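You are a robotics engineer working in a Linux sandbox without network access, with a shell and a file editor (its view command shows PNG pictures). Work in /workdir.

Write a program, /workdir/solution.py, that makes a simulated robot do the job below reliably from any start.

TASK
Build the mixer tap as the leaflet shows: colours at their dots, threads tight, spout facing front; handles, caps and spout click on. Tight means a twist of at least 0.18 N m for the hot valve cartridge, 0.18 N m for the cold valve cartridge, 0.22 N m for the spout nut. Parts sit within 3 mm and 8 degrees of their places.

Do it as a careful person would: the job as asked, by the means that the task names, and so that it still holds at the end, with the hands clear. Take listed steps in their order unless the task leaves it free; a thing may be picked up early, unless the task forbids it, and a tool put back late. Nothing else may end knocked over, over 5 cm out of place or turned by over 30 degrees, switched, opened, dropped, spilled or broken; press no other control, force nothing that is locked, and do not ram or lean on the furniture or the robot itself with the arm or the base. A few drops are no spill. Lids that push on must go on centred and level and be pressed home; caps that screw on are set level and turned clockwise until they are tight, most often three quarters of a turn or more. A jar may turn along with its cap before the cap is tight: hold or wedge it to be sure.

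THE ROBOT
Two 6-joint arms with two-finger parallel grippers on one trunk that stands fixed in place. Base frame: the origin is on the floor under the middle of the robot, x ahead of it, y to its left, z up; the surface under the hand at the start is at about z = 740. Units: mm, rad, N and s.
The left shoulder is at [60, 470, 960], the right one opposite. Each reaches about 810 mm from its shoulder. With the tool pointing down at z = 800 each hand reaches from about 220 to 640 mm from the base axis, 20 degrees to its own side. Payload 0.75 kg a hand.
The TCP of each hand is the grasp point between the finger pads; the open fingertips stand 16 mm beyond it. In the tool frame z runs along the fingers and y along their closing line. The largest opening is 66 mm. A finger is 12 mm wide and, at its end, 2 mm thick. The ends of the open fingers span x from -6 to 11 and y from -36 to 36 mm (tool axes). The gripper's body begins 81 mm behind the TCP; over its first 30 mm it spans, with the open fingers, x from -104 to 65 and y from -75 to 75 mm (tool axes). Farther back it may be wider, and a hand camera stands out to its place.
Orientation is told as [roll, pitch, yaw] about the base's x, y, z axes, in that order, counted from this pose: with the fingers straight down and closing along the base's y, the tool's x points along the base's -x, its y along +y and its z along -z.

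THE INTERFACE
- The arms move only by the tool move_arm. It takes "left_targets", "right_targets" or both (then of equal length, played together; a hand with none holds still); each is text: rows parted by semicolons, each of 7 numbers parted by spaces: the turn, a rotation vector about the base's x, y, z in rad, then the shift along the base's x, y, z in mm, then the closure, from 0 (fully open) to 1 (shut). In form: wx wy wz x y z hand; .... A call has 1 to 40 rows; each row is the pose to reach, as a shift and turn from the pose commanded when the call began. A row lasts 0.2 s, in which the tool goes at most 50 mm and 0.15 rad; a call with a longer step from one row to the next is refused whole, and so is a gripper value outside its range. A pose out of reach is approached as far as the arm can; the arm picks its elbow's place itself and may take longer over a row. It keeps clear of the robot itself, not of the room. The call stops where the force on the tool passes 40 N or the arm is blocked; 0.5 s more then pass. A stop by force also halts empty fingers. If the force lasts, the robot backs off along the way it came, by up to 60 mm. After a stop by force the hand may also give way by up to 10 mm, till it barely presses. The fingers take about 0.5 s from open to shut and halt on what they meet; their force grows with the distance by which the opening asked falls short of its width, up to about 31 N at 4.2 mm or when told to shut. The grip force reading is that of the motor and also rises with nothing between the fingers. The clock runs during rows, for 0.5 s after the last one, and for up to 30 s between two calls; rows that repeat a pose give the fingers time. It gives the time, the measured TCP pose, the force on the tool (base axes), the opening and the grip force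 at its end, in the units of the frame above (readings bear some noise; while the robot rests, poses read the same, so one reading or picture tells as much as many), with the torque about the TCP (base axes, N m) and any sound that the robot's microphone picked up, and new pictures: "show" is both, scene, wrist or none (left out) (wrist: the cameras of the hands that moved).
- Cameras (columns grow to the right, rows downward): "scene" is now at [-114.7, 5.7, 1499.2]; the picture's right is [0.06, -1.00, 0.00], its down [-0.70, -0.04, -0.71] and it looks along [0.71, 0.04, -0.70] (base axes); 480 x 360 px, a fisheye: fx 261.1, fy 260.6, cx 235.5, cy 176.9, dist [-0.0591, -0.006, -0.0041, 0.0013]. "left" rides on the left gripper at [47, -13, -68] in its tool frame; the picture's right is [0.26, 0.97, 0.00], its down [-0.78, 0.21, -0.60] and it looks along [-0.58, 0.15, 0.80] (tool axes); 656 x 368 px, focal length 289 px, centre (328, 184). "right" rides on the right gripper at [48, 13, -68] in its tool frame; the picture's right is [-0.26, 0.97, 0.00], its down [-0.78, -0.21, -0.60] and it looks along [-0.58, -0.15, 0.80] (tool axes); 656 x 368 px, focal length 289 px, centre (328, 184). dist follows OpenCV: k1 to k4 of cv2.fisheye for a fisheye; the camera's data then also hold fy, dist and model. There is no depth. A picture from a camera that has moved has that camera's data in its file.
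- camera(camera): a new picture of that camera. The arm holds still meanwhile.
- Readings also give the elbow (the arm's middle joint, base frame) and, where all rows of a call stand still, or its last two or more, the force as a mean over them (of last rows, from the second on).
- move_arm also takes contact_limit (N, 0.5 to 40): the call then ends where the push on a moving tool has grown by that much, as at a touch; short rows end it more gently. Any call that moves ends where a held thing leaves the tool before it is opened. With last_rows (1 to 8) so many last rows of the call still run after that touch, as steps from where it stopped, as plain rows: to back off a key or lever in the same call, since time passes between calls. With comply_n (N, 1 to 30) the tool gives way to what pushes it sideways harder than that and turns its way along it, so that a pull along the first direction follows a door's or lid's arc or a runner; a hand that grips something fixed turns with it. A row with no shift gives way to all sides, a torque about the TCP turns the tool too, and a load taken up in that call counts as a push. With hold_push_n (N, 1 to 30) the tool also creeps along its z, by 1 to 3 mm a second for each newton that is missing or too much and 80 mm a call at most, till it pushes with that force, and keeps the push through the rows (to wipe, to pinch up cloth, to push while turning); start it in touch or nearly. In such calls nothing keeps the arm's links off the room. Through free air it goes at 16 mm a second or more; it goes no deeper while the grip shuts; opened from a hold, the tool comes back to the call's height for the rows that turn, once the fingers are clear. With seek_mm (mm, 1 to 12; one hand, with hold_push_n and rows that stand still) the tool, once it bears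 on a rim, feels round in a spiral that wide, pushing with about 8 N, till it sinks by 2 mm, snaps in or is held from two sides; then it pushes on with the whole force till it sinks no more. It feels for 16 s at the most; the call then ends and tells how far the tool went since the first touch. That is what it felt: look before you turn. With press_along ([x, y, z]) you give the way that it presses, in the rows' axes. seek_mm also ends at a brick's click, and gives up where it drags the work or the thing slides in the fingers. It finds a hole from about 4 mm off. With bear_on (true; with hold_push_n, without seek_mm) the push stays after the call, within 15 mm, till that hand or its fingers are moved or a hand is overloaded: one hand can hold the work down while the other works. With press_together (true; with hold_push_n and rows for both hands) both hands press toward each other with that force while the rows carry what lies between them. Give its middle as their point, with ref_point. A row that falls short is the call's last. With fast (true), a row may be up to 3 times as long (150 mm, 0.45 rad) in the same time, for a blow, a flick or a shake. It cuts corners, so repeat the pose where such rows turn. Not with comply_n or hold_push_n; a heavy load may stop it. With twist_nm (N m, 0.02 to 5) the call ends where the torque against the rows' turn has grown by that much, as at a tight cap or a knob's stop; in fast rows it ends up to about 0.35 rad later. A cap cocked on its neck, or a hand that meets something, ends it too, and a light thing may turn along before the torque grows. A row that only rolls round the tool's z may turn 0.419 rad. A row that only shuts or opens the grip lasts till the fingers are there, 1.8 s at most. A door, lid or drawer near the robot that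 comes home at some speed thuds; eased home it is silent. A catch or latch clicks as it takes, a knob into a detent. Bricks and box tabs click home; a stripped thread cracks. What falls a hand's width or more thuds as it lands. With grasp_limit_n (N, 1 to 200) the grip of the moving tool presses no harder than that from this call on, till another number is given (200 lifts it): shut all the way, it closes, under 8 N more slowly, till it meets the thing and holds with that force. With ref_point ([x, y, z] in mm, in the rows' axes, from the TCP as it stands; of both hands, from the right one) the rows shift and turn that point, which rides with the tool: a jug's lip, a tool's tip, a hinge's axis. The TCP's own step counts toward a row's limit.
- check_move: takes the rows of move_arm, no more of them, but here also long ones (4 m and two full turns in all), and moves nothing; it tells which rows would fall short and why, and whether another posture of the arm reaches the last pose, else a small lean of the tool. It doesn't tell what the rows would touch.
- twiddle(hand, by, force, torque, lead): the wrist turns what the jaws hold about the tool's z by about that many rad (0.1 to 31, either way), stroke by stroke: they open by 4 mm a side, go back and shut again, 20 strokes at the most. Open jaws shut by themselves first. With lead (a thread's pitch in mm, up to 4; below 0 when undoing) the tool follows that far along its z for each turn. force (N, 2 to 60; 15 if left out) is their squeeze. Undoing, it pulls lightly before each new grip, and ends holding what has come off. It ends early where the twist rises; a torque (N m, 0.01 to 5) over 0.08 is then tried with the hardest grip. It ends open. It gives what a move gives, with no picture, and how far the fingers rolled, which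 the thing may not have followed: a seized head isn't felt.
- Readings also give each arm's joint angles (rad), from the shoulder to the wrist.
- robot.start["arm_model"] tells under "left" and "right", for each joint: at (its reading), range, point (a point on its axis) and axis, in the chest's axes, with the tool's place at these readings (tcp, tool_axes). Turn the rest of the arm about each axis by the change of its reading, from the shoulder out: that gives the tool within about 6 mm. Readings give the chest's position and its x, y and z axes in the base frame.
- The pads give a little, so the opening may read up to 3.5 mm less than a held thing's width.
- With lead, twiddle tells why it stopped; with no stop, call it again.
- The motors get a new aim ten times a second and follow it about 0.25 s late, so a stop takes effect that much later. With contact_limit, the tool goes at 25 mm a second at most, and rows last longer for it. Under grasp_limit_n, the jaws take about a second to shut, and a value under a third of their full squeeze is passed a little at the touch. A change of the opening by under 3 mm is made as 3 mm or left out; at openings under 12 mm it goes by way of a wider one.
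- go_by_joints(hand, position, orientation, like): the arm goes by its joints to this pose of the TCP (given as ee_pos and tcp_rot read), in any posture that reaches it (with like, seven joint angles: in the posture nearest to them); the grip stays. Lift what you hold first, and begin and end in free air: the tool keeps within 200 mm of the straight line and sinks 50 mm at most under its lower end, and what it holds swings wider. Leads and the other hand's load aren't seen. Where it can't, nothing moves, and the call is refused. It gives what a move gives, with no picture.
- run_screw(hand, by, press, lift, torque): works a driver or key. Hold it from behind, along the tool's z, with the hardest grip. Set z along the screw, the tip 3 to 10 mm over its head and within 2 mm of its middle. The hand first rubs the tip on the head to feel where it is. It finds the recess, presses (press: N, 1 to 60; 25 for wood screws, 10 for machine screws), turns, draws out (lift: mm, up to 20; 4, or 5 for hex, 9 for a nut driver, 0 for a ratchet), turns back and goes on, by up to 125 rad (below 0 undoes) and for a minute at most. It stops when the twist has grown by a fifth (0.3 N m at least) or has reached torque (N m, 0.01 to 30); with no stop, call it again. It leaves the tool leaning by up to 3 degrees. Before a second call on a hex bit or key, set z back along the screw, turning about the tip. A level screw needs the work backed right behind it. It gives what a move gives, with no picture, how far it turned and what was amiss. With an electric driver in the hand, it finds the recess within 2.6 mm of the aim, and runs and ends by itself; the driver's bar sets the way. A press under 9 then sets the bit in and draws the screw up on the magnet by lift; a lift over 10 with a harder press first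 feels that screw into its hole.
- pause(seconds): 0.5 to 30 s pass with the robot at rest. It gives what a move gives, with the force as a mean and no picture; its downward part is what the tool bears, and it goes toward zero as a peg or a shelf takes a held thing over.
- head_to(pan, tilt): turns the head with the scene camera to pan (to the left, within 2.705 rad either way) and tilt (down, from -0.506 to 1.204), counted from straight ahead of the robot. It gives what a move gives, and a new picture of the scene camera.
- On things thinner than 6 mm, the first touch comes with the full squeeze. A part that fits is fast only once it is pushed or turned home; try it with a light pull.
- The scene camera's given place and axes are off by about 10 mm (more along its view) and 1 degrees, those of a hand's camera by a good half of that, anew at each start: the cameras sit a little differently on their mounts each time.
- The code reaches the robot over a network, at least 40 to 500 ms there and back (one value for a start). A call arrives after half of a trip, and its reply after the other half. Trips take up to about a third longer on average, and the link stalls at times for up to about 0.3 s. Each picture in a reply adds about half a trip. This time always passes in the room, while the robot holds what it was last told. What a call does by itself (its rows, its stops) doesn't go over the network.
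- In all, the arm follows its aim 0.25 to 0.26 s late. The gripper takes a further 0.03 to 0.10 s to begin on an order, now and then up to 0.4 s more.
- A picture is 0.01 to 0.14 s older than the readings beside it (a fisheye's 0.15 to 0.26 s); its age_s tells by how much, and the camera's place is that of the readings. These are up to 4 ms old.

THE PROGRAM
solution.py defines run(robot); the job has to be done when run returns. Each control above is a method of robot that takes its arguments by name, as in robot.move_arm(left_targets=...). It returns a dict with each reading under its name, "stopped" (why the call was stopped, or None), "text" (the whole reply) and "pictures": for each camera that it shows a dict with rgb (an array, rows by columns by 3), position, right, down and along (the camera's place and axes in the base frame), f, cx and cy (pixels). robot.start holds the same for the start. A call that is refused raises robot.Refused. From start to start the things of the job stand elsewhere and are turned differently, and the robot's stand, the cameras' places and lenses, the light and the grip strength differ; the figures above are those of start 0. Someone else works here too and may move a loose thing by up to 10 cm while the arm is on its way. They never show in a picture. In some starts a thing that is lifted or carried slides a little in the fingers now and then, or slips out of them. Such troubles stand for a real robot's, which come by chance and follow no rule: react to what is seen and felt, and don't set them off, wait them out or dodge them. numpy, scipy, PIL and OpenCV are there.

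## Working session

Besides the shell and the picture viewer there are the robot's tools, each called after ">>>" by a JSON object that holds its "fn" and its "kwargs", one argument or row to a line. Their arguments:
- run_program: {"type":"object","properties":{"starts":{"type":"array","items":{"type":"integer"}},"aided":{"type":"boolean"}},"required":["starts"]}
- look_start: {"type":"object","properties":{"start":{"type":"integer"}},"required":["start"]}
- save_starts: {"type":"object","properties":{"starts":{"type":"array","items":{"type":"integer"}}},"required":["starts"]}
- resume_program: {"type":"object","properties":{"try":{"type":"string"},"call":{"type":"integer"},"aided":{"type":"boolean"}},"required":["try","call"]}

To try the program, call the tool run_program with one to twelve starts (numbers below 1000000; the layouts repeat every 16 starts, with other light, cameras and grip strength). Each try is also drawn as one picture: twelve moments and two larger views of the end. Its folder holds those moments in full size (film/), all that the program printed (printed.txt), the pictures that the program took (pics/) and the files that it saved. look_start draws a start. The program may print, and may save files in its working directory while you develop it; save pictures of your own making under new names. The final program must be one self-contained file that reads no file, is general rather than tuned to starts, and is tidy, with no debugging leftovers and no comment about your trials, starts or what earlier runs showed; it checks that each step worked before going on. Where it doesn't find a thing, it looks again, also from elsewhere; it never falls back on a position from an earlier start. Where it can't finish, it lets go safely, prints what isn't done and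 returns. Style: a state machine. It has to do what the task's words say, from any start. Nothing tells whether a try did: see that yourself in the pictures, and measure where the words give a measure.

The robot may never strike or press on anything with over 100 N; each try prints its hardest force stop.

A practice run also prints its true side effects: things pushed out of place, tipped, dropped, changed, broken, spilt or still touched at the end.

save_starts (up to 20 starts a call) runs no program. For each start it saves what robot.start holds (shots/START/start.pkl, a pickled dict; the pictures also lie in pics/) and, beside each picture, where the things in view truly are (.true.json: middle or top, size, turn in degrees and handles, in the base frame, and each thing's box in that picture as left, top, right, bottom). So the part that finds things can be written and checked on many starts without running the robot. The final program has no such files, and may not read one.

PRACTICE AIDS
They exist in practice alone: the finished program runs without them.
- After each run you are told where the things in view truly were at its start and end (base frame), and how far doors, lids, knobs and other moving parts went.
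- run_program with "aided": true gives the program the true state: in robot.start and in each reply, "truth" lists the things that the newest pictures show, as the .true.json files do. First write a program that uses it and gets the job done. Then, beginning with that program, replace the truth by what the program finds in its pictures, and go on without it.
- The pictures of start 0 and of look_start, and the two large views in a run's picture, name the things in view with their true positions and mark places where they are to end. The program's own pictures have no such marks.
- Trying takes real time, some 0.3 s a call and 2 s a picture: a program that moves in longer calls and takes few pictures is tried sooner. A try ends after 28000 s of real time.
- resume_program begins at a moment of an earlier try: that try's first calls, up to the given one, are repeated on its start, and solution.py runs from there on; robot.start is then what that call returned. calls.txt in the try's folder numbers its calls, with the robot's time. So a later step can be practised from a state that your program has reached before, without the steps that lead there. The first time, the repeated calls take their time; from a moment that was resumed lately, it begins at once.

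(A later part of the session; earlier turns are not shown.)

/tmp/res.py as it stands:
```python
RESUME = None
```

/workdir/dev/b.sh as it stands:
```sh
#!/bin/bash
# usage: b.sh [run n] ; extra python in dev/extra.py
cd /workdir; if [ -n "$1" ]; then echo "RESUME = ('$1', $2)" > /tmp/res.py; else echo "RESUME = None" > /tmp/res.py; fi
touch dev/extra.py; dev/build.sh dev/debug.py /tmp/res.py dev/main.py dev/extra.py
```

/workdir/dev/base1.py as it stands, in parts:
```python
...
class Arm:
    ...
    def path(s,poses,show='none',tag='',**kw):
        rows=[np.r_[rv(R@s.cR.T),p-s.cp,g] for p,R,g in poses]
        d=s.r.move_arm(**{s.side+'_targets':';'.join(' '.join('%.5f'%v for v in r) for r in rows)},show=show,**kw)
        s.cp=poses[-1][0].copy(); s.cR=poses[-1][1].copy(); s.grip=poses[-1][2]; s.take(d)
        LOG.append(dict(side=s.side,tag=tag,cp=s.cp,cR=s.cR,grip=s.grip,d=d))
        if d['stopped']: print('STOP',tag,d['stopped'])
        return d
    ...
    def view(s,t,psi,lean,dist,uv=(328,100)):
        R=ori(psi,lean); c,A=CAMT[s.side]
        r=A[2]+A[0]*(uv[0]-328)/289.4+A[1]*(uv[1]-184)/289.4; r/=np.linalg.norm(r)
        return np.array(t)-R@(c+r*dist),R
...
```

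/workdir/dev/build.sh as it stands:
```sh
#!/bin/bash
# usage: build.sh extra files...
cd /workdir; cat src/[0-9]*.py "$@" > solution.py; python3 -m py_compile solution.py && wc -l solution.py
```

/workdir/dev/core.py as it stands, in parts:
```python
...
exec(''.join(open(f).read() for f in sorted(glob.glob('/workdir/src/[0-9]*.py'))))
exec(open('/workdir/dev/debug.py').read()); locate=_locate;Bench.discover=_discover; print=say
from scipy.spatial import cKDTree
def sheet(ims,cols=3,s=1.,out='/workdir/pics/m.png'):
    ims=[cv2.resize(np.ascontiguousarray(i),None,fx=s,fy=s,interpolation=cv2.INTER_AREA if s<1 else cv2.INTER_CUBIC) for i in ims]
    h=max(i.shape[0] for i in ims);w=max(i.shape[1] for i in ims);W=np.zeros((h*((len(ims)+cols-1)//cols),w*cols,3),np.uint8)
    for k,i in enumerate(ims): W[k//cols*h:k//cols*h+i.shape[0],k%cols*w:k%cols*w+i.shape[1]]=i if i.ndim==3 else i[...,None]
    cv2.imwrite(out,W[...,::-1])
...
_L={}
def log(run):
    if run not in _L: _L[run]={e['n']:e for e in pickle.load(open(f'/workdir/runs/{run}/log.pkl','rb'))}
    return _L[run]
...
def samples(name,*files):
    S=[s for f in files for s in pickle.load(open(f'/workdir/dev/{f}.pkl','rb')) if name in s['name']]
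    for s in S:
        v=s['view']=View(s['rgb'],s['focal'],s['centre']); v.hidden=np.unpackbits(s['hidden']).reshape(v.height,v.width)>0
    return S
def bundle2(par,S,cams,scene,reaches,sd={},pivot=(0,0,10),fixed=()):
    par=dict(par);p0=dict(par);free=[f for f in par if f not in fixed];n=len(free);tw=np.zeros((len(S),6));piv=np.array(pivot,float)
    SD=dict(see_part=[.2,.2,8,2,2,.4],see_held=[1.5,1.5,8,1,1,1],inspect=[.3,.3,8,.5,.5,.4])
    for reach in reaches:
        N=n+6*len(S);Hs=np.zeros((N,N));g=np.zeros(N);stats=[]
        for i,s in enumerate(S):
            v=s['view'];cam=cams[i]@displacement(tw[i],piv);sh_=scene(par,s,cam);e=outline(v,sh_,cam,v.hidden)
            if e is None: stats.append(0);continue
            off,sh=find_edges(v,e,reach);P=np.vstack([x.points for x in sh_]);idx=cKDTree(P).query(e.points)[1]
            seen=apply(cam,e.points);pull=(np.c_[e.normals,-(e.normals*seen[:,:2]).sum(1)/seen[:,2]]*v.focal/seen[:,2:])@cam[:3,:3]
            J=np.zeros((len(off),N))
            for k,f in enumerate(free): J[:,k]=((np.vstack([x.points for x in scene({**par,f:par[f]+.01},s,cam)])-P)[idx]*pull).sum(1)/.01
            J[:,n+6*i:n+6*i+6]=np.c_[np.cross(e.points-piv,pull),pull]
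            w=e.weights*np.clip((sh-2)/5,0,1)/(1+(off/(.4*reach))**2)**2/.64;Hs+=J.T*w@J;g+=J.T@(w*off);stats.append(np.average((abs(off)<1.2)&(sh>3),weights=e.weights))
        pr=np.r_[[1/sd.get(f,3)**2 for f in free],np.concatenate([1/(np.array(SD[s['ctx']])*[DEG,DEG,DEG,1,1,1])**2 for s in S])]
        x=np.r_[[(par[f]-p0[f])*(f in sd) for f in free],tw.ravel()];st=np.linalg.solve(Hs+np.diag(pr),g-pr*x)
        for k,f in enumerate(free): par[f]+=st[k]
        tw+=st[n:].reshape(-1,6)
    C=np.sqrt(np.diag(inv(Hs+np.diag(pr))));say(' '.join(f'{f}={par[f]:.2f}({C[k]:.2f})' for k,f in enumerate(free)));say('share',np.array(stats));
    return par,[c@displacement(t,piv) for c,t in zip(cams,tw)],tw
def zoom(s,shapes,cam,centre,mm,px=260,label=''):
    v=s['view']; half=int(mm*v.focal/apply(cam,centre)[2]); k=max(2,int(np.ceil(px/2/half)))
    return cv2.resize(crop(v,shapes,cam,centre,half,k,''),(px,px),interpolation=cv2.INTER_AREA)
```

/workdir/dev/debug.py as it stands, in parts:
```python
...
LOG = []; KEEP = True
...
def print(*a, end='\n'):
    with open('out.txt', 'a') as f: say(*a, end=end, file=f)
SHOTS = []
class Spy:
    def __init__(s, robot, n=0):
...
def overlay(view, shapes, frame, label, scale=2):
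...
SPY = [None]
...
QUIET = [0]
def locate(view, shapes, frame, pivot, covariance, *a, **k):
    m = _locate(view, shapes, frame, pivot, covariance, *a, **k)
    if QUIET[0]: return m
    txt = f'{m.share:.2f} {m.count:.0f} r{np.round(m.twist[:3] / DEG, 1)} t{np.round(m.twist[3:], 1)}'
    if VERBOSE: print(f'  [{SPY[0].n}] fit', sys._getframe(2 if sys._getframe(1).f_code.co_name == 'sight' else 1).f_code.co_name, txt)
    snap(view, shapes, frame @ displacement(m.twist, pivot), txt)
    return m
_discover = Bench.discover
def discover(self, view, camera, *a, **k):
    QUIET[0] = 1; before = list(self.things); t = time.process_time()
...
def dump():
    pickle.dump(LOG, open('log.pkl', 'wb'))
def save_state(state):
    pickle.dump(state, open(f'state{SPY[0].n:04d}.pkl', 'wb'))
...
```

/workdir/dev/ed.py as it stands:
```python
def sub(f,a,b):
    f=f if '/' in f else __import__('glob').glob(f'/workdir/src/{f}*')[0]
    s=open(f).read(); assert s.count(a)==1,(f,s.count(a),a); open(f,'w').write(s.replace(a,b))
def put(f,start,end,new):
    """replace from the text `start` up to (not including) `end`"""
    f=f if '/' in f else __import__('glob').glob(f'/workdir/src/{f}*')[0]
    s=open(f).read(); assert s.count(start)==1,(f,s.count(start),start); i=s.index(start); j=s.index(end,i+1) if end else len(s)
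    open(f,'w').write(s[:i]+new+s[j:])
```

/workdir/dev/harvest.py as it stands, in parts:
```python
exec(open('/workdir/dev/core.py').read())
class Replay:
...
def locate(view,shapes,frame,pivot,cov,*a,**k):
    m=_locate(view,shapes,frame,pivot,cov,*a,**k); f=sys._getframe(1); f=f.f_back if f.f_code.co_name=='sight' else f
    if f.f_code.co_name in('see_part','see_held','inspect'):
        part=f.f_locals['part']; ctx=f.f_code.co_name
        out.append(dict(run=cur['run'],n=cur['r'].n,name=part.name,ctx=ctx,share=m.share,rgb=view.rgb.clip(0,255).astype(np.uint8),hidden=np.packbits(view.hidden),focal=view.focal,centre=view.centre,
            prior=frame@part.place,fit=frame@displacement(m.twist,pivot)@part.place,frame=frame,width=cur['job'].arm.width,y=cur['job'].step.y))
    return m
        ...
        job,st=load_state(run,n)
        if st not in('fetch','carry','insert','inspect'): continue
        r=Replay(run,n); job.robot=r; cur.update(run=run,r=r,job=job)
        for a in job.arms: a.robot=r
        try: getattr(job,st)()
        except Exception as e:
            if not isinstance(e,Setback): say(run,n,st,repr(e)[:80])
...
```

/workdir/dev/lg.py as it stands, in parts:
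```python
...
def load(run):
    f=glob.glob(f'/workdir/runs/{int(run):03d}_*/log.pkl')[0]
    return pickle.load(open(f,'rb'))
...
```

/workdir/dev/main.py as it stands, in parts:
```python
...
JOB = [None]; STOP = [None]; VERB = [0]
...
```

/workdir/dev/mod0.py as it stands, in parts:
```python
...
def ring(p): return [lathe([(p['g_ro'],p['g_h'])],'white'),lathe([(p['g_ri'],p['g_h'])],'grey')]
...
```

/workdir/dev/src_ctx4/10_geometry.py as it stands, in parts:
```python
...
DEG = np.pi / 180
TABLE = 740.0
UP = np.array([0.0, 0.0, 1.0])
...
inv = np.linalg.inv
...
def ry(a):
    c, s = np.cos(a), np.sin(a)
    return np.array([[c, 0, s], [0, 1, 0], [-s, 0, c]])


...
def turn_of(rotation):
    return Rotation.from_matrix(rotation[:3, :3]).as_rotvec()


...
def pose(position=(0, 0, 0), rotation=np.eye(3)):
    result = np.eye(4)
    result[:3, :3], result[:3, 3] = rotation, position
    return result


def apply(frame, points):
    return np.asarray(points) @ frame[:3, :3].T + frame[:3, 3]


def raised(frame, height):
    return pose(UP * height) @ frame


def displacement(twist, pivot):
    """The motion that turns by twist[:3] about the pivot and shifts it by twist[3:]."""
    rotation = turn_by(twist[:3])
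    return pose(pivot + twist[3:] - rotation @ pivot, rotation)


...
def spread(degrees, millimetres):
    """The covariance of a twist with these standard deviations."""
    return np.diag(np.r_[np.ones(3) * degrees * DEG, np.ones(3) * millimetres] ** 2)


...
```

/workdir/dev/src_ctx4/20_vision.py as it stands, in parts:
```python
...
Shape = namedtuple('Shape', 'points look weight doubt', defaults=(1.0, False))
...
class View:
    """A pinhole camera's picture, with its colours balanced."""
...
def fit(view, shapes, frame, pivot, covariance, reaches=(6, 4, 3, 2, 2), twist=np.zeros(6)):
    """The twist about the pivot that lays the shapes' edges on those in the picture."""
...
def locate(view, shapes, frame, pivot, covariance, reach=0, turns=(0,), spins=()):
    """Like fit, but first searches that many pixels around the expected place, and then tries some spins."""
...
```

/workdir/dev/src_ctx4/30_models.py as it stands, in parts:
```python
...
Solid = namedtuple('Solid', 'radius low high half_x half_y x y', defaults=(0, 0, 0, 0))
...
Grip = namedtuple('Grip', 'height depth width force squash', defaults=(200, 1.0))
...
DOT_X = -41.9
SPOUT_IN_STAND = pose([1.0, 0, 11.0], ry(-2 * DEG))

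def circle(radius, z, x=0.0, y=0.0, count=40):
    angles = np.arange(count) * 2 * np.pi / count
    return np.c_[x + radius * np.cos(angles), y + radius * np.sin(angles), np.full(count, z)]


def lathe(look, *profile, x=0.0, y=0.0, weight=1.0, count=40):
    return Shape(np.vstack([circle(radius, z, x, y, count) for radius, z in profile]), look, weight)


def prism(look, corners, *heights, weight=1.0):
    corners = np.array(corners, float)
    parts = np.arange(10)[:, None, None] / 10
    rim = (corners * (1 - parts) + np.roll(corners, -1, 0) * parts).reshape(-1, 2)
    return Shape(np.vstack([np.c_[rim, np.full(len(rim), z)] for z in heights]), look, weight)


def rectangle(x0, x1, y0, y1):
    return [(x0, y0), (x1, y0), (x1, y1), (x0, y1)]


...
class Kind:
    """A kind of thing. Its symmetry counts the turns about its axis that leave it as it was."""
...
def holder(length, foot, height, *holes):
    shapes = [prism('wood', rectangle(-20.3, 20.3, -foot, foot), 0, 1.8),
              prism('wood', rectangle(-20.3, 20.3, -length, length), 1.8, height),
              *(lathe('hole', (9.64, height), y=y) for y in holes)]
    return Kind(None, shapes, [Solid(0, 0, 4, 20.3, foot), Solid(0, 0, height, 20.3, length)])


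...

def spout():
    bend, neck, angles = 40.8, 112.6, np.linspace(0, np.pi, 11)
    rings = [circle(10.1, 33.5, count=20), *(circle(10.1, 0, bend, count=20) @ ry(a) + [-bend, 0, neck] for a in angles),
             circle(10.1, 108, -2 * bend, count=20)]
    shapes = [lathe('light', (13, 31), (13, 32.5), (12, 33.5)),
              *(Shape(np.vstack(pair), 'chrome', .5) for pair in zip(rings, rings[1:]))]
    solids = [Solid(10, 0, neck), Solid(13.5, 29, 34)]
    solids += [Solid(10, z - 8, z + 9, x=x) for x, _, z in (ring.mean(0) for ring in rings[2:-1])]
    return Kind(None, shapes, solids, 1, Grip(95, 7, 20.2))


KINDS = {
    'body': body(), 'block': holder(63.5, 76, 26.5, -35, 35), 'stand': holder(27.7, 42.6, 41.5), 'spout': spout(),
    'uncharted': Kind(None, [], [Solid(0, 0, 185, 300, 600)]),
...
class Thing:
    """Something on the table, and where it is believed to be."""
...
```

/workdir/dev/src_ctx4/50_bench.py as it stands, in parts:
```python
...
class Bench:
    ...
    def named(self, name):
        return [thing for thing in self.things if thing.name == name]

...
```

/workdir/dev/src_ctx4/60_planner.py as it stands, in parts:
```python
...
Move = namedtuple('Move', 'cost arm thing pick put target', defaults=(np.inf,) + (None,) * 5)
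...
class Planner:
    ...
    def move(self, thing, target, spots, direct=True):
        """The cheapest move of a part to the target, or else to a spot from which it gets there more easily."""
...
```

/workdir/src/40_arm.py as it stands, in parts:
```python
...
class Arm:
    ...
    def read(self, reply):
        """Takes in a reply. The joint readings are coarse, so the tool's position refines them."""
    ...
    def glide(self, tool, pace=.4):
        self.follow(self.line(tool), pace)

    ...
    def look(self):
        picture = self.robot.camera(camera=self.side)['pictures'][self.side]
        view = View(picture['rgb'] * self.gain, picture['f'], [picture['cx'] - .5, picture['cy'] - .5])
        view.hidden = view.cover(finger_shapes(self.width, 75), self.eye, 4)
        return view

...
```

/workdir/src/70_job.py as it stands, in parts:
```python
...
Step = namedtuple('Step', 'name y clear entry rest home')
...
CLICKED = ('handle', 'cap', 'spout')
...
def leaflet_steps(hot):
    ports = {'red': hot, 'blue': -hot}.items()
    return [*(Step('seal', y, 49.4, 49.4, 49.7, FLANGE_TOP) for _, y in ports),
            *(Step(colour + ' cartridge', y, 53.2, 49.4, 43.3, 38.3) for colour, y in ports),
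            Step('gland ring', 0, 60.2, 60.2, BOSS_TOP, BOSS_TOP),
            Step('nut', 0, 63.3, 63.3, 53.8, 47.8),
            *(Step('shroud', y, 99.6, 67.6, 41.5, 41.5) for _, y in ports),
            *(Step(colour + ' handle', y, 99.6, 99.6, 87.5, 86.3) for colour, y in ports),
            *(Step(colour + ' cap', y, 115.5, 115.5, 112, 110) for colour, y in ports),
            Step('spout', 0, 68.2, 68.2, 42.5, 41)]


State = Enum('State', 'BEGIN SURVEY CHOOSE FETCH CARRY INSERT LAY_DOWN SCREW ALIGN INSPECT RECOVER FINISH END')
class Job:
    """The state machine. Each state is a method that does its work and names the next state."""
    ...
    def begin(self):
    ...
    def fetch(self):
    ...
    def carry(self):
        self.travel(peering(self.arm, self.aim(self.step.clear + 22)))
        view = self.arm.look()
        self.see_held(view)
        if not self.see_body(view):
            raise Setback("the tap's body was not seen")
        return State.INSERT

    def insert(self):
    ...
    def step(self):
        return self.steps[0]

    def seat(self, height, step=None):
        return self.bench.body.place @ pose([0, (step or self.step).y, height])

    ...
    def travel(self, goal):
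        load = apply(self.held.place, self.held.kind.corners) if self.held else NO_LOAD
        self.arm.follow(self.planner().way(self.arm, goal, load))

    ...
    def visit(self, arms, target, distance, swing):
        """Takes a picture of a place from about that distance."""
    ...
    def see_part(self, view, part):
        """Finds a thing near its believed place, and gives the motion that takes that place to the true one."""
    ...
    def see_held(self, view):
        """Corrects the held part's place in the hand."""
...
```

View /workdir/pics/m.png

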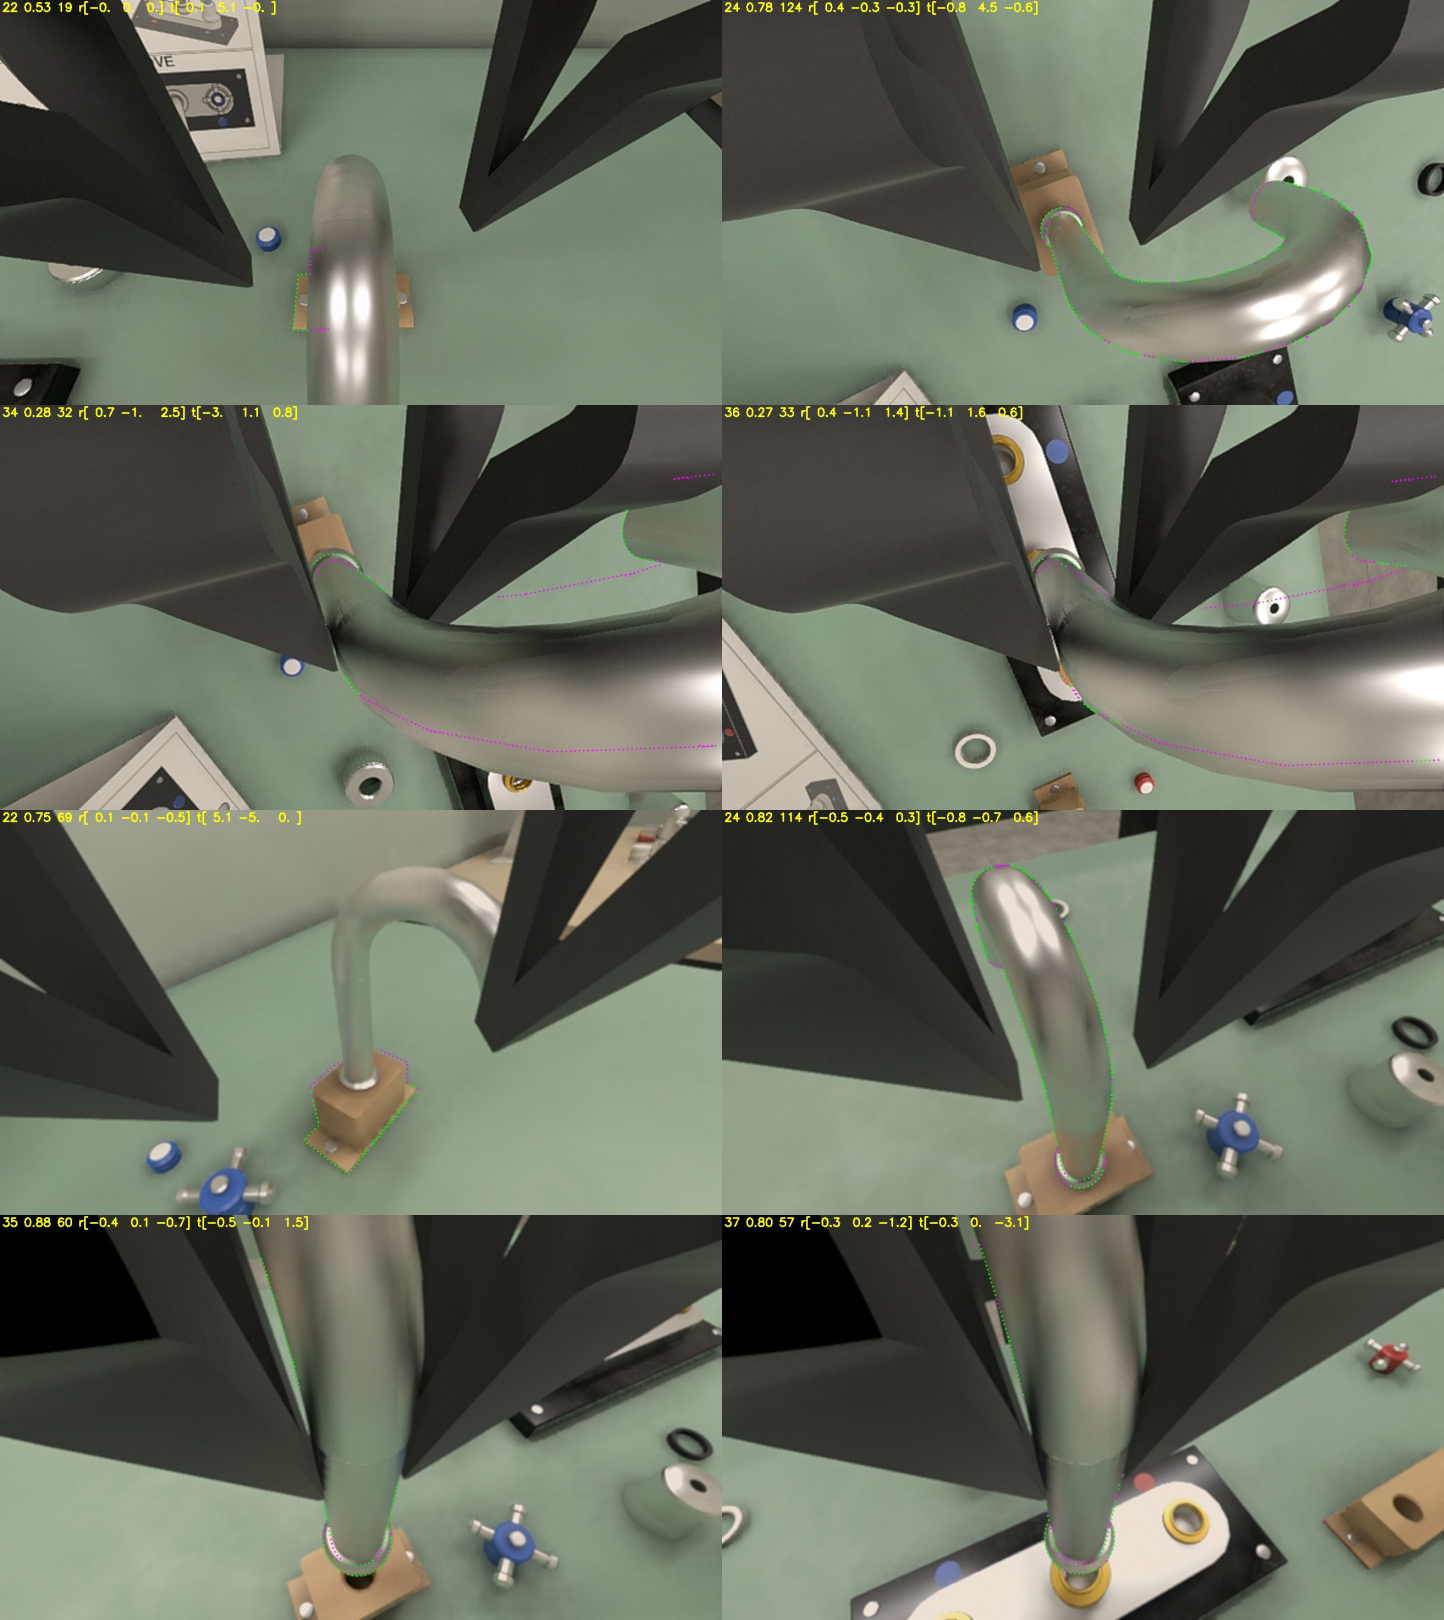

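```bash
cd /workdir && python3 - <<'E'
import pickle
L=pickle.load(open('runs/039_start3/log.pkl','rb'))
seen={}
for e in L:
    for t in e['d'].get('truth',[]) or []:
        seen[t['name']]=t
for k,t in seen.items(): print({a:b for a,b in t.items() if a!='box'})
E
python3 - <<'E'
import sys; sys.path.insert(0,'/workdir/dev')
from ed import *
f='/workdir/dev/debug.py'
sub(f,"    if QUIET[0]: return m\n","""    if QUIET[0]: return m
    fr = sys._getframe(1); fr = fr.f_back if fr.f_code.co_name == 'sight' else fr
    if fr.f_code.co_name in ('see_part', 'see_held', 'measure'):
        part = fr.f_locals['part']; arm = fr.f_locals['self'].arm
        FITS.append(dict(n=SPY[0].n, side=arm.side, gain=arm.gain, name=part.name, ctx=fr.f_code.co_name, share=m.share, hidden=zlib.compress(np.packbits(view.hidden).tobytes()), focal=view.focal, centre=view.centre,
                         prior=frame @ part.place, fit=frame @ displacement(m.twist, pivot) @ part.place, frame=frame, width=arm.width))
""")
sub(f,"SHOTS = []\n","SHOTS = []; FITS = []\n")
sub(f,"    pickle.dump(LOG, open('log.pkl', 'wb'))\n","    pickle.dump(LOG, open('log.pkl', 'wb')); pickle.dump(FITS, open('fits.pkl', 'wb'))\n")
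open('/workdir/dev/core.py','a').write('''
def fits(name,*runs):
    S=[]
    for run in [os.path.basename(r) for p in runs for r in sorted(glob.glob(f'/workdir/runs/{p}*'))]:
        if not os.path.exists(f'/workdir/runs/{run}/fits.pkl'): continue
        for s in pickle.load(open(f'/workdir/runs/{run}/fits.pkl','rb')):
            if name not in s['name']: continue
            rgb=cv2.imdecode(log(run)[s['n']]['d']['pictures'][s['side']]['rgb'],1); v=s['view']=View(rgb*s['gain'],s['focal'],s['centre'])
            v.hidden=np.unpackbits(np.frombuffer(zlib.decompress(s['hidden']),np.uint8)).reshape(v.height,v.width)>0; s['run']=run; S.append(s)
        _L.clear()
    return S
''')
sub('/workdir/dev/core.py',"inspect=[.3,.3,8,.5,.5,.4])","inspect=[.3,.3,8,.5,.5,.4],measure=[.3,.3,8,.5,.5,.4])")
sub('/workdir/dev/harvest.py',"'see_held','inspect'):\n        part","'see_held','measure'):\n        part")
sub('/workdir/dev/harvest.py',"        if st not in('fetch','carry','insert','inspect'): continue\n","        if st not in('fetch','carry','insert','inspect','choose') or not job.steps or not job.step.name.endswith(CLICKED): continue\n")
sub('/workdir/dev/harvest.py',"        try: getattr(job,st)()\n","        try:\n            nx=getattr(job,st)()\n            if st=='choose' and nx==State.FETCH: job.fetch()\n")
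E
python3 dev/harvest.py sam39 039_start2 039_start3
```

```text
{'name': 'valve seal', 'centre': [490.0, -26.0, 790.0], 'size': [30.0, 30.0, 7.0], 'yaw': 3.0, 'tilt': 0, 'foot_top_z': [787.0, 794.0]}
{'name': 'chrome shroud', 'centre': [491.0, -25.0, 801.0], 'size': [44.0, 44.0, 39.0], 'yaw': 44.0, 'tilt': 0, 'foot_top_z': [782.0, 821.0]}
{'name': 'nylon gland ring', 'centre': [491.0, 50.0, 801.0], 'size': [34.0, 34.0, 7.0], 'yaw': 176.0, 'tilt': 0, 'foot_top_z': [798.0, 805.0]}
{'name': 'spout nut', 'centre': [490.0, 50.0, 798.0], 'size': [44.0, 44.0, 21.0], 'yaw': 135.0, 'tilt': 0, 'foot_top_z': [788.0, 809.0]}
{'name': 'swan neck spout', 'centre': [451.0, 50.0, 865.0], 'size': [27.0, 105.0, 164.0], 'yaw': -90.0, 'tilt': 0, 'foot_top_z': [783.0, 947.0]}
{'name': 'hot valve cartridge', 'centre': [490.0, 126.0, 809.0], 'size': [27.0, 27.0, 62.0], 'yaw': 122.0, 'tilt': 0, 'foot_top_z': [778.0, 840.0]}
{'name': 'cold valve cartridge', 'centre': [490.0, -26.0, 809.0], 'size': [27.0, 27.0, 62.0], 'yaw': 115.0, 'tilt': 0, 'foot_top_z': [778.0, 840.0]}
{'name': 'hot cross handle', 'centre': [490.0, 126.0, 841.0], 'size': [56.0, 56.0, 29.0], 'yaw': -179.0, 'tilt': 0, 'foot_top_z': [826.0, 855.0]}
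{'name': 'cold cross handle', 'centre': [490.0, -26.0, 841.0], 'size': [56.0, 56.0, 29.0], 'yaw': -179.0, 'tilt': 0, 'foot_top_z': [826.0, 855.0]}
{'name': 'hot index cap', 'centre': [490.0, 126.0, 856.0], 'size': [19.0, 19.0, 11.0], 'yaw': -142.0, 'tilt': 0, 'foot_top_z': [850.0, 861.0]}
{'name': 'cold index cap', 'centre': [490.0, -26.0, 856.0], 'size': [19.0, 19.0, 11.0], 'yaw': -144.0, 'tilt': 0, 'foot_top_z': [850.0, 861.0]}
{'name': 'leaflet', 'centre': [802.0, 159.0, 873.0], 'size': [420.0, 193.0, 265.0], 'yaw': -95.0, 'tilt': 0, 'foot_top_z': [740.0, 1005.0]}
039_start2 798 insert AssertionError(('camera', 'move_arm'))
039_start2 824 insert AssertionError(('camera', 'move_arm'))
039_start3 801 insert AssertionError(('camera', 'move_arm'))
039_start3 829 insert AssertionError(('camera', 'move_arm'))
039_start3 876 insert AssertionError(('camera', 'move_arm'))
[(('cap', 'measure'), 9), (('cap', 'see_held'), 8), (('cap', 'see_part'), 4), (('handle', 'measure'), 8), (('handle', 'see_held'), 8), (('handle', 'see_part'), 5), (('spout', 'measure'), 2), (('spout', 'see_held'), 3), (('spout', 'see_part'), 2)]
```

```bash
cd /workdir && python3 - <<'E'
import sys; sys.path.insert(0,'dev')
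from ed import *
sub('30',"SPOUT_IN_STAND = pose([1.0, 0, 11.0], ry(-2 * DEG))","SPOUT_IN_STAND = pose([1.0, 0, 13.0], ry(-2 * DEG))")
sub('30',"holder(27.7, 42.6, 41.5)","holder(27.7, 42.6, 39)")
sub('30',"circle(10.1, 33.5, count=20)","circle(10.1, 29.5, count=20)")
sub('30',"(13, 31), (13, 32.5), (12, 33.5)","(13, 26), (13, 28.5), (12, 29.5)")
sub('30',"Solid(13.5, 29, 34)","Solid(13.5, 25, 30)")
sub('70',"Step('spout', 0, 68.2, 68.2, 42.5, 41)","Step('spout', 0, 68.5, 68.5, 44.5, 43)")
E
cat > dev/extra.py <<'E'
VERB[0] = 1
def main(r):
    job = Job(r); JOB[0] = job; job.begin(); steps = job.steps
    stand, spout = job.bench.named('stand')[0], job.bench.named('spout')[0]
    for swing in -90, -45, 45, 90:
        for h, d in (30, 200), (100, 230):
            try: view = job.visit([job.arms[1]], apply(stand.place, h * UP), d, swing * DEG)
            except Setback: continue
            job.see_part(view, stand); job.see_part(view, spout)
    job.bench.things += [Thing(s.name, job.seat(s.home, s)) for s in steps[:-1]]
    for t in job.bench.things:
        if t.kind.hue and t.place[2, 3] > TABLE + 30: t.fitted = True
    job.steps = steps[-1:]; job.rescue = lambda: Move()
    st = State.CHOOSE
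    while st != State.CARRY: st = getattr(job, st.name.lower())()
    arm = job.arm; job.see_held(arm.look()); job.carry()
    job.travel(raised(job.move.pick, 60)); job.see_held(arm.look())
    for h in 40, 30, 20: arm.glide(raised(job.move.pick, h)); job.see_held(arm.look()); break
E
dev/b.sh
```

```text
1836 solution.py
```

>>> {"fn": "run_program", "kwargs": {
  "starts": [2,13,1],
  "aided": true
}}

```text
start 2: the program ran to its end; ended at 127 s after 56 calls; force stops 0; side effects: hk spout is still touched; hk spout does not stay where it was left; picture: runs/041_start2/film.png
truly, at the start (base frame, mm): valve seal middle [429.0, 345.0, 743.0], turned 142.0 degrees; chrome shroud middle [647.0, 362.0, 759.0], turned -46.0 degrees; valve seal middle [427.0, -137.0, 743.0], turned 47.0 degrees; chrome shroud middle [370.0, -253.0, 759.0], turned 178.0 degrees; nylon gland ring middle [520.0, -179.0, 743.0], turned -3.0 degrees; spout nut middle [698.0, -201.0, 750.0], turned -91.0 degrees; swan neck spout middle [539.0, -260.0, 835.0], turned -90.0 degrees; hot valve cartridge middle [444.0, 434.0, 753.0], turned 127.0 degrees; cold valve cartridge middle [506.0, 208.0, 753.0], turned 150.0 degrees; hot cross handle middle [333.0, 201.0, 755.0], turned -49.0 degrees; cold cross handle middle [283.0, -227.0, 755.0], turned -32.0 degrees; hot index cap middle [590.0, 57.0, 746.0], turned -103.0 degrees; cold index cap middle [599.0, -54.0, 746.0], turned -41.0 degrees
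truly, at the end (base frame, mm): chrome shroud middle [647.0, 362.0, 759.0], turned -46.0 degrees; valve seal middle [427.0, -137.0, 743.0], turned 47.0 degrees; chrome shroud middle [370.0, -253.0, 759.0], turned 178.0 degrees; nylon gland ring middle [520.0, -179.0, 743.0], turned -3.0 degrees; spout nut middle [698.0, -201.0, 750.0], turned -91.0 degrees; swan neck spout middle [538.0, -261.0, 878.0], turned -90.0 degrees; hot valve cartridge middle [444.0, 434.0, 753.0], turned 127.0 degrees; cold valve cartridge middle [506.0, 208.0, 753.0], turned 150.0 degrees; hot cross handle middle [333.0, 201.0, 755.0], turned -49.0 degrees; cold cross handle middle [283.0, -227.0, 755.0], turned -32.0 degrees; hot index cap middle [590.0, 57.0, 746.0], turned -103.0 degrees; cold index cap middle [599.0, -54.0, 746.0], turned -41.0 degrees; leaflet middle [793.0, 117.0, 873.0], turned -90.0 degrees
real 71 cpu 9 calls 56

start 13: the program ran to its end; ended at 124 s after 55 calls; force stops 0; side effects: hk spout is still touched; hk spout does not stay where it was left; picture: runs/041_start13/film.png
truly, at the start (base frame, mm): valve seal middle [505.0, -177.0, 743.0], turned -157.0 degrees; chrome shroud middle [365.0, 97.0, 759.0], turned -44.0 degrees; valve seal middle [305.0, -213.0, 743.0], turned 99.0 degrees; chrome shroud middle [474.0, -281.0, 759.0], turned 16.0 degrees; nylon gland ring middle [648.0, 129.0, 743.0], turned 132.0 degrees; spout nut middle [663.0, -112.0, 750.0], turned -142.0 degrees; swan neck spout middle [589.0, -310.0, 835.0], turned -90.0 degrees; hot valve cartridge middle [472.0, 368.0, 753.0], turned -177.0 degrees; cold valve cartridge middle [427.0, 195.0, 753.0], turned 94.0 degrees; hot cross handle middle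 [598.0, 405.0, 755.0], turned -8.0 degrees; cold cross handle middle [355.0, -95.0, 755.0], turned 118.0 degrees; hot index cap middle [517.0, 240.0, 746.0], turned -15.0 degrees; cold index cap middle [681.0, -242.0, 746.0], turned 48.0 degrees
truly, at the end (base frame, mm): valve seal middle [505.0, -177.0, 743.0], turned -157.0 degrees; chrome shroud middle [365.0, 97.0, 759.0], turned -44.0 degrees; chrome shroud middle [474.0, -281.0, 759.0], turned 16.0 degrees; nylon gland ring middle [648.0, 129.0, 743.0], turned 132.0 degrees; spout nut middle [663.0, -112.0, 750.0], turned -142.0 degrees; swan neck spout middle [588.0, -310.0, 876.0], turned -89.0 degrees; hot valve cartridge middle [472.0, 368.0, 753.0], turned -177.0 degrees; cold valve cartridge middle [427.0, 195.0, 753.0], turned 94.0 degrees; hot cross handle middle [598.0, 405.0, 755.0], turned -8.0 degrees; cold cross handle middle [355.0, -95.0, 755.0], turned 118.0 degrees; cold index cap middle [681.0, -242.0, 746.0], turned 48.0 degrees; leaflet middle [851.0, -20.0, 873.0], turned -84.0 degrees
real 72 cpu 9 calls 55

start 1: the program ran to its end; ended at 124 s after 55 calls; force stops 0; side effects: hk spout is still touched; hk spout does not stay where it was left; picture: runs/041_start1/film.png
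truly, at the start (base frame, mm): valve seal middle [601.0, -165.0, 743.0], turned 35.0 degrees; chrome shroud middle [371.0, -180.0, 759.0], turned 60.0 degrees; valve seal middle [345.0, -57.0, 743.0], turned -18.0 degrees; chrome shroud middle [626.0, -240.0, 759.0], turned -161.0 degrees; nylon gland ring middle [337.0, -379.0, 743.0], turned 126.0 degrees; spout nut middle [496.0, -343.0, 750.0], turned -104.0 degrees; swan neck spout middle [539.0, -460.0, 835.0], turned -90.0 degrees; hot valve cartridge middle [324.0, 174.0, 753.0], turned 149.0 degrees; cold valve cartridge middle [263.0, 84.0, 753.0], turned -32.0 degrees; hot cross handle middle [435.0, 252.0, 755.0], turned 9.0 degrees; cold cross handle middle [602.0, -363.0, 755.0], turned 38.0 degrees; hot index cap middle [294.0, -110.0, 746.0], turned 22.0 degrees; cold index cap middle [669.0, -352.0, 746.0], turned 79.0 degrees
truly, at the end (base frame, mm): valve seal middle [601.0, -165.0, 743.0], turned 35.0 degrees; chrome shroud middle [371.0, -180.0, 759.0], turned 60.0 degrees; chrome shroud middle [626.0, -240.0, 759.0], turned -161.0 degrees; nylon gland ring middle [337.0, -379.0, 743.0], turned 126.0 degrees; spout nut middle [496.0, -343.0, 750.0], turned -104.0 degrees; swan neck spout middle [541.0, -460.0, 875.0], turned -89.0 degrees; hot valve cartridge middle [324.0, 174.0, 753.0], turned 149.0 degrees; cold valve cartridge middle [263.0, 84.0, 753.0], turned -32.0 degrees; hot cross handle middle [435.0, 252.0, 755.0], turned 9.0 degrees; cold cross handle middle [602.0, -363.0, 755.0], turned 38.0 degrees; cold index cap middle [669.0, -352.0, 746.0], turned 79.0 degrees
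real 72 cpu 10 calls 55
```

```bash
cd /workdir && cat > dev/t62.py <<'E'
exec(open('/workdir/dev/core.py').read())
A=fits('spout','041'); S=[s for s in A if s['ctx']=='see_part' and s['share']>.55]+[s for s in samples('spout','sam39') if s['ctx']=='measure']
def shapes(p,cam,n=17):
    angles=np.linspace(0,np.pi*p['a']/10,n); r=p['r']
    last=pose([-p['b'],0,p['n']],ry(-angles[-1]))
    rings=[circle(r,p['c2'],count=24),*(circle(r,0,p['b'],count=24)@ry(a)+[-p['b'],0,p['n']] for a in angles),apply(last,circle(p['ro'],p['e'],p['b'],count=24))]
    X=[lathe('chrome',(p['R'],p['c0']),(p['R'],p['c1']),(p['R2'],p['c2'])),*(Shape(np.vstack(q),'chrome',.5) for q in zip(rings,rings[1:]))]
    return X
P=dict(r=10.1,b=40.8,n=112.6,a=10,e=4.6,ro=10.1,R=13.3,R2=12,c0=26,c1=28.5,c2=29.5)
for s in S:
    if s['ctx']=='see_part': s['ctx']='free'
import re
src=open('/workdir/dev/core.py').read(); f=src[src.index('def bundle2'):src.index('def zoom')].replace("SD=dict(","SD=dict(free=[2,2,5,2,2,.7],"); exec(f)
par,c2,tw=bundle2(P,S,[s['fit'] for s in S],lambda p,s,c:shapes(p,c),[6,5,4,3,3,2,2,2,2,2],pivot=[0,0,60],sd=dict(c0=1,c1=1,c2=1,R2=1))
print(tw[:,3:].mean(0))
ims=[zoom(s,shapes(par,c),c,[0,0,28],26) for s,c in zip(S,c2)]+[zoom(s,shapes(par,c),c,[-81,0,112],26) for s,c in zip(S,c2)][::2]
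pickle.dump(par,open('/tmp/spout.pkl','wb'))
sheet(ims[:1]+ims[2:len(S):2][:14]+ims[len(S):][:9],6,.85)
S=[s for s in fits('stand','041') if s['share']>.5]
def scene(p,s,c): return [prism('wood',rectangle(-p['w'],p['w'],-p['f'],p['f']),0,p['t']),prism('wood',rectangle(-p['w'],p['w'],-p['l'],p['l']),p['t'],p['h'])]
par,c2,tw=bundle2(dict(w=20.3,f=42.6,t=1.8,l=27.7,h=39),S,[s['fit'] for s in S],scene,[6,5,4,3,3,2,2,2,2],pivot=[0,0,20])
E
python3 dev/t62.py
```

```text
r=10.15(0.02) b=40.46(0.08) n=112.27(0.24) a=9.95(0.01) e=6.61(0.27) ro=10.11(0.14) R=13.16(0.08) R2=12.00(1.00) c0=27.63(0.40) c1=28.18(0.49) c2=29.50(1.00)
share [0.82 0.95 0.95 0.88 0.91 0.86 0.85 0.76 0.76 0.89 0.9  0.91 0.88 0.95 0.91 0.96 0.89 0.88 0.89 0.87 0.9  0.89 0.91 0.89 0.94 0.86 0.89 0.9  0.79 0.82]
[-0.15 -0.02 -0.01]
w=20.32(0.03) f=43.55(0.13) t=0.22(0.20) l=26.77(0.08) h=38.46(0.20)
share [0.95 0.93 0.97 0.93 0.98 0.94 0.96 1.   0.97 0.5  0.95 0.95 1.   0.92 0.95 0.97 0.98 0.97 0.87 0.95 0.96 0.99 0.86 0.94 0.94 0.98 0.97]
```

View /workdir/pics/m.png

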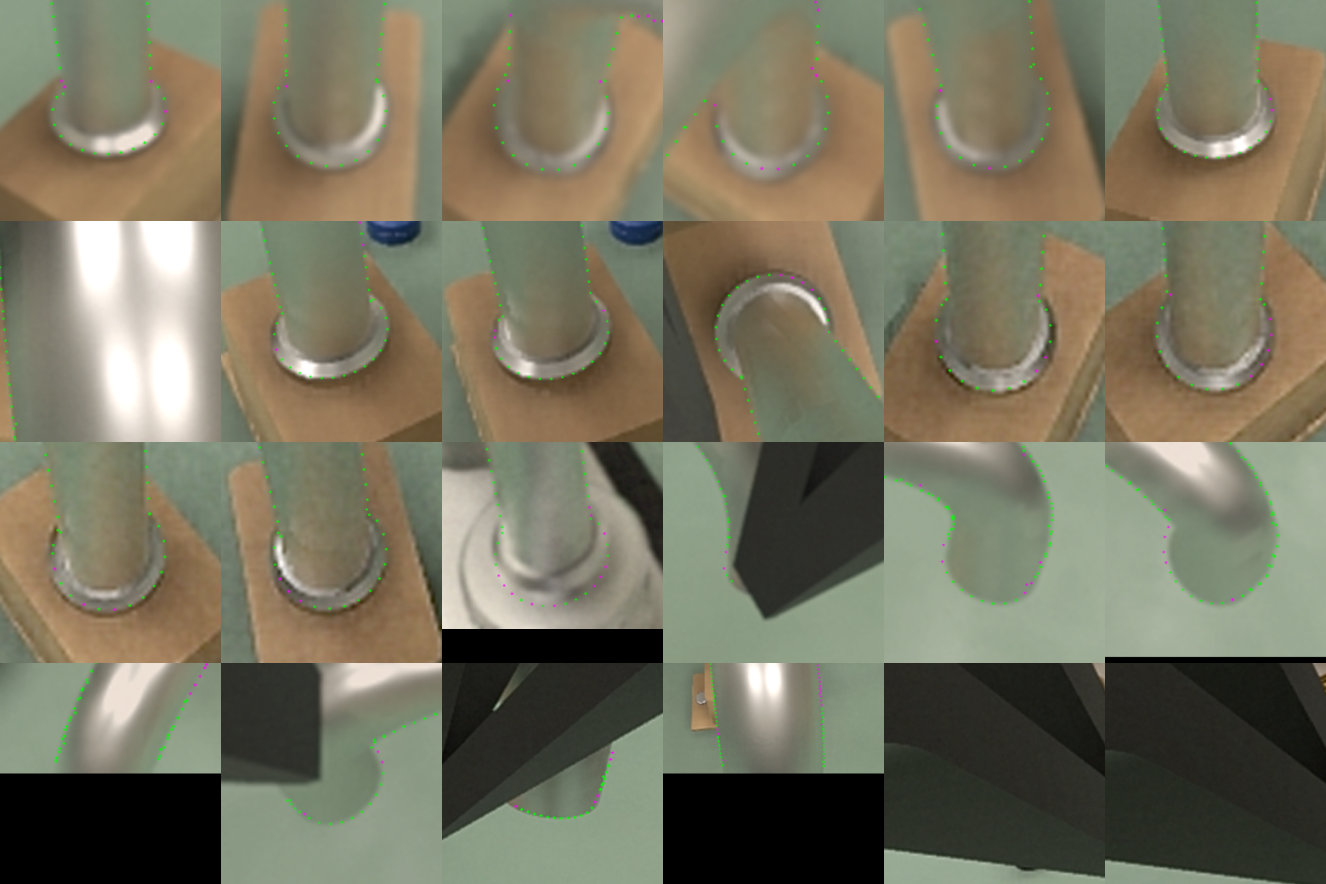

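```bash
cd /workdir && python3 - <<'E'
import sys; sys.path.insert(0,'dev')
from ed import *
put('30',"def spout():","KINDS = {",'''def spout():
    bend, neck, angles = 40.5, 112.5, np.linspace(0, np.pi, 17)
    rings = [circle(10.15, 30, count=24), *(circle(10.15, 0, bend, count=24) @ ry(a) + [-bend, 0, neck] for a in angles),
             circle(10.15, 106, -2 * bend, count=24)]
    shapes = [lathe('chrome', (13.2, 27), (13.2, 28.4), (11, 30), weight=2),
              *(Shape(np.vstack(pair), 'chrome', .5) for pair in zip(rings, rings[1:]))]
    solids = [Solid(10, 0, neck), Solid(13.5, 25, 30)]
    solids += [Solid(10, z - 8, z + 9, x=x) for x, _, z in (ring.mean(0) for ring in rings[3::2])]
    return Kind(None, shapes, solids, 1, Grip(95, 7, 20.2))


''')
sub('30',"holder(27.7, 42.6, 39)","holder(26.8, 43.3, 38.6)")
E
cat > dev/t63.py <<'E'
exec(open('/workdir/dev/core.py').read())
S=[s for s in fits('spout','041') if s['ctx']=='see_held']; ims=[]
for s in S:
    eye=s['frame']; part=Thing('spout',inv(eye)@s['prior'])
    spin = np.r_[part.place[:3, 2] * 8 * DEG, 0, 0, 0]
    expected = spread([.4, 1.5, .4], [1.2, .4, 1.2]) + np.outer(spin, spin)
    shapes=part.shapes(eye,True)
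    m=locate(s['view'],shapes,eye,part.middle,9*expected,30)
    m2=fit(s['view'],shapes,eye,part.middle,9*expected,(40,30,20,14,10,8,6,4,3,2,2))
    for k in m,m2:
        D=inv(part.place)@displacement(k.twist,part.middle)@part.place
        print(s['run'][-7:],s['n'],round(k.share,2),round(k.count),'foot',D[:3,3].round(1),'rot',(turn_of(D)/DEG).round(1),end=' | ')
    print(); ims.append(overlay(s['view'],shapes,eye@displacement(m2.twist,part.middle),''))
sheet(ims[0::4]+ims[1::4],2,.55)
E
python3 dev/t63.py
```

```text
_start1 49 0.9 82 foot [-0.7  0.  -0.4] rot [-0.1  0.   0.6] | _start1 49 0.74 70 foot [-2.4  0.9 -8.1] rot [ 0.4  1.2 -6.6] | 
_start1 51 0.89 86 foot [-0.5 -0.1  6. ] rot [-0.1  0.2  2.5] | _start1 51 0.67 62 foot [-5.5  0.6 -6.7] rot [ 0.5  6.5 -6.7] | 
_start1 53 0.9 84 foot [-0.6  0.  -0.4] rot [-0.1  0.   0.7] | _start1 53 0.66 61 foot [ -2.7   1.2 -10.3] rot [ 0.5  1.3 -6.5] | 
_start1 55 0.85 75 foot [-6.8  2.7 -6.5] rot [ 1.1  3.9 -6.4] | _start1 55 0.73 62 foot [-9.7  1.9 -8.4] rot [ 0.7  5.7 -2.3] | 
start13 49 0.31 41 foot [-3.3  2.2  8.5] rot [-0.4  0.3 -1.1] | start13 49 0.8 124 foot [-2.  -7.8  0.5] rot [-4.5  1.1  0.1] | 
start13 51 0.38 48 foot [-1.1 -1.9  1.2] rot [ 0.1  1.5 -1.3] | start13 51 0.51 78 foot [-0.6 -7.7 -1.1] rot [-4.2  1.1 -2.5] | 
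start13 53 0.34 47 foot [-3.1 -3.3 -0.2] rot [-1.1  2.3 -1.1] | start13 53 0.72 110 foot [-1.9 -5.   0.5] rot [-3.4  1.   0.2] | 
start13 55 0.3 40 foot [-1.  -2.1  1.2] rot [-0.2  1.3 -1. ] | start13 55 0.74 113 foot [-2.  -4.8  0.5] rot [-3.3  1.   0.2] | 
_start2 50 0.31 34 foot [-2.5 -3.3 -2.8] rot [-1.4  1.9 -0.9] | _start2 50 0.64 76 foot [-0.5 -3.7  7.3] rot [-2.7  0.1  5.9] | 
_start2 52 0.49 60 foot [-3.  -7.3 -6. ] rot [-3.9  2.5 -1.1] | _start2 52 0.94 115 foot [-1.3 -7.4  0.3] rot [-4.7  0.7 -0.4] | 
_start2 54 0.41 47 foot [-1.4 -1.8  0. ] rot [-1.4  1.1  5.8] | _start2 54 0.68 78 foot [-0.2 -3.4  9.2] rot [-1.9  0.2  5. ] | 
_start2 56 0.36 43 foot [-1.7 -4.1  0.1] rot [-2.8  1.1  4.8] | _start2 56 0.71 78 foot [ 0.1 -3.3 10.3] rot [-1.7  0.1  4.7] | 
```

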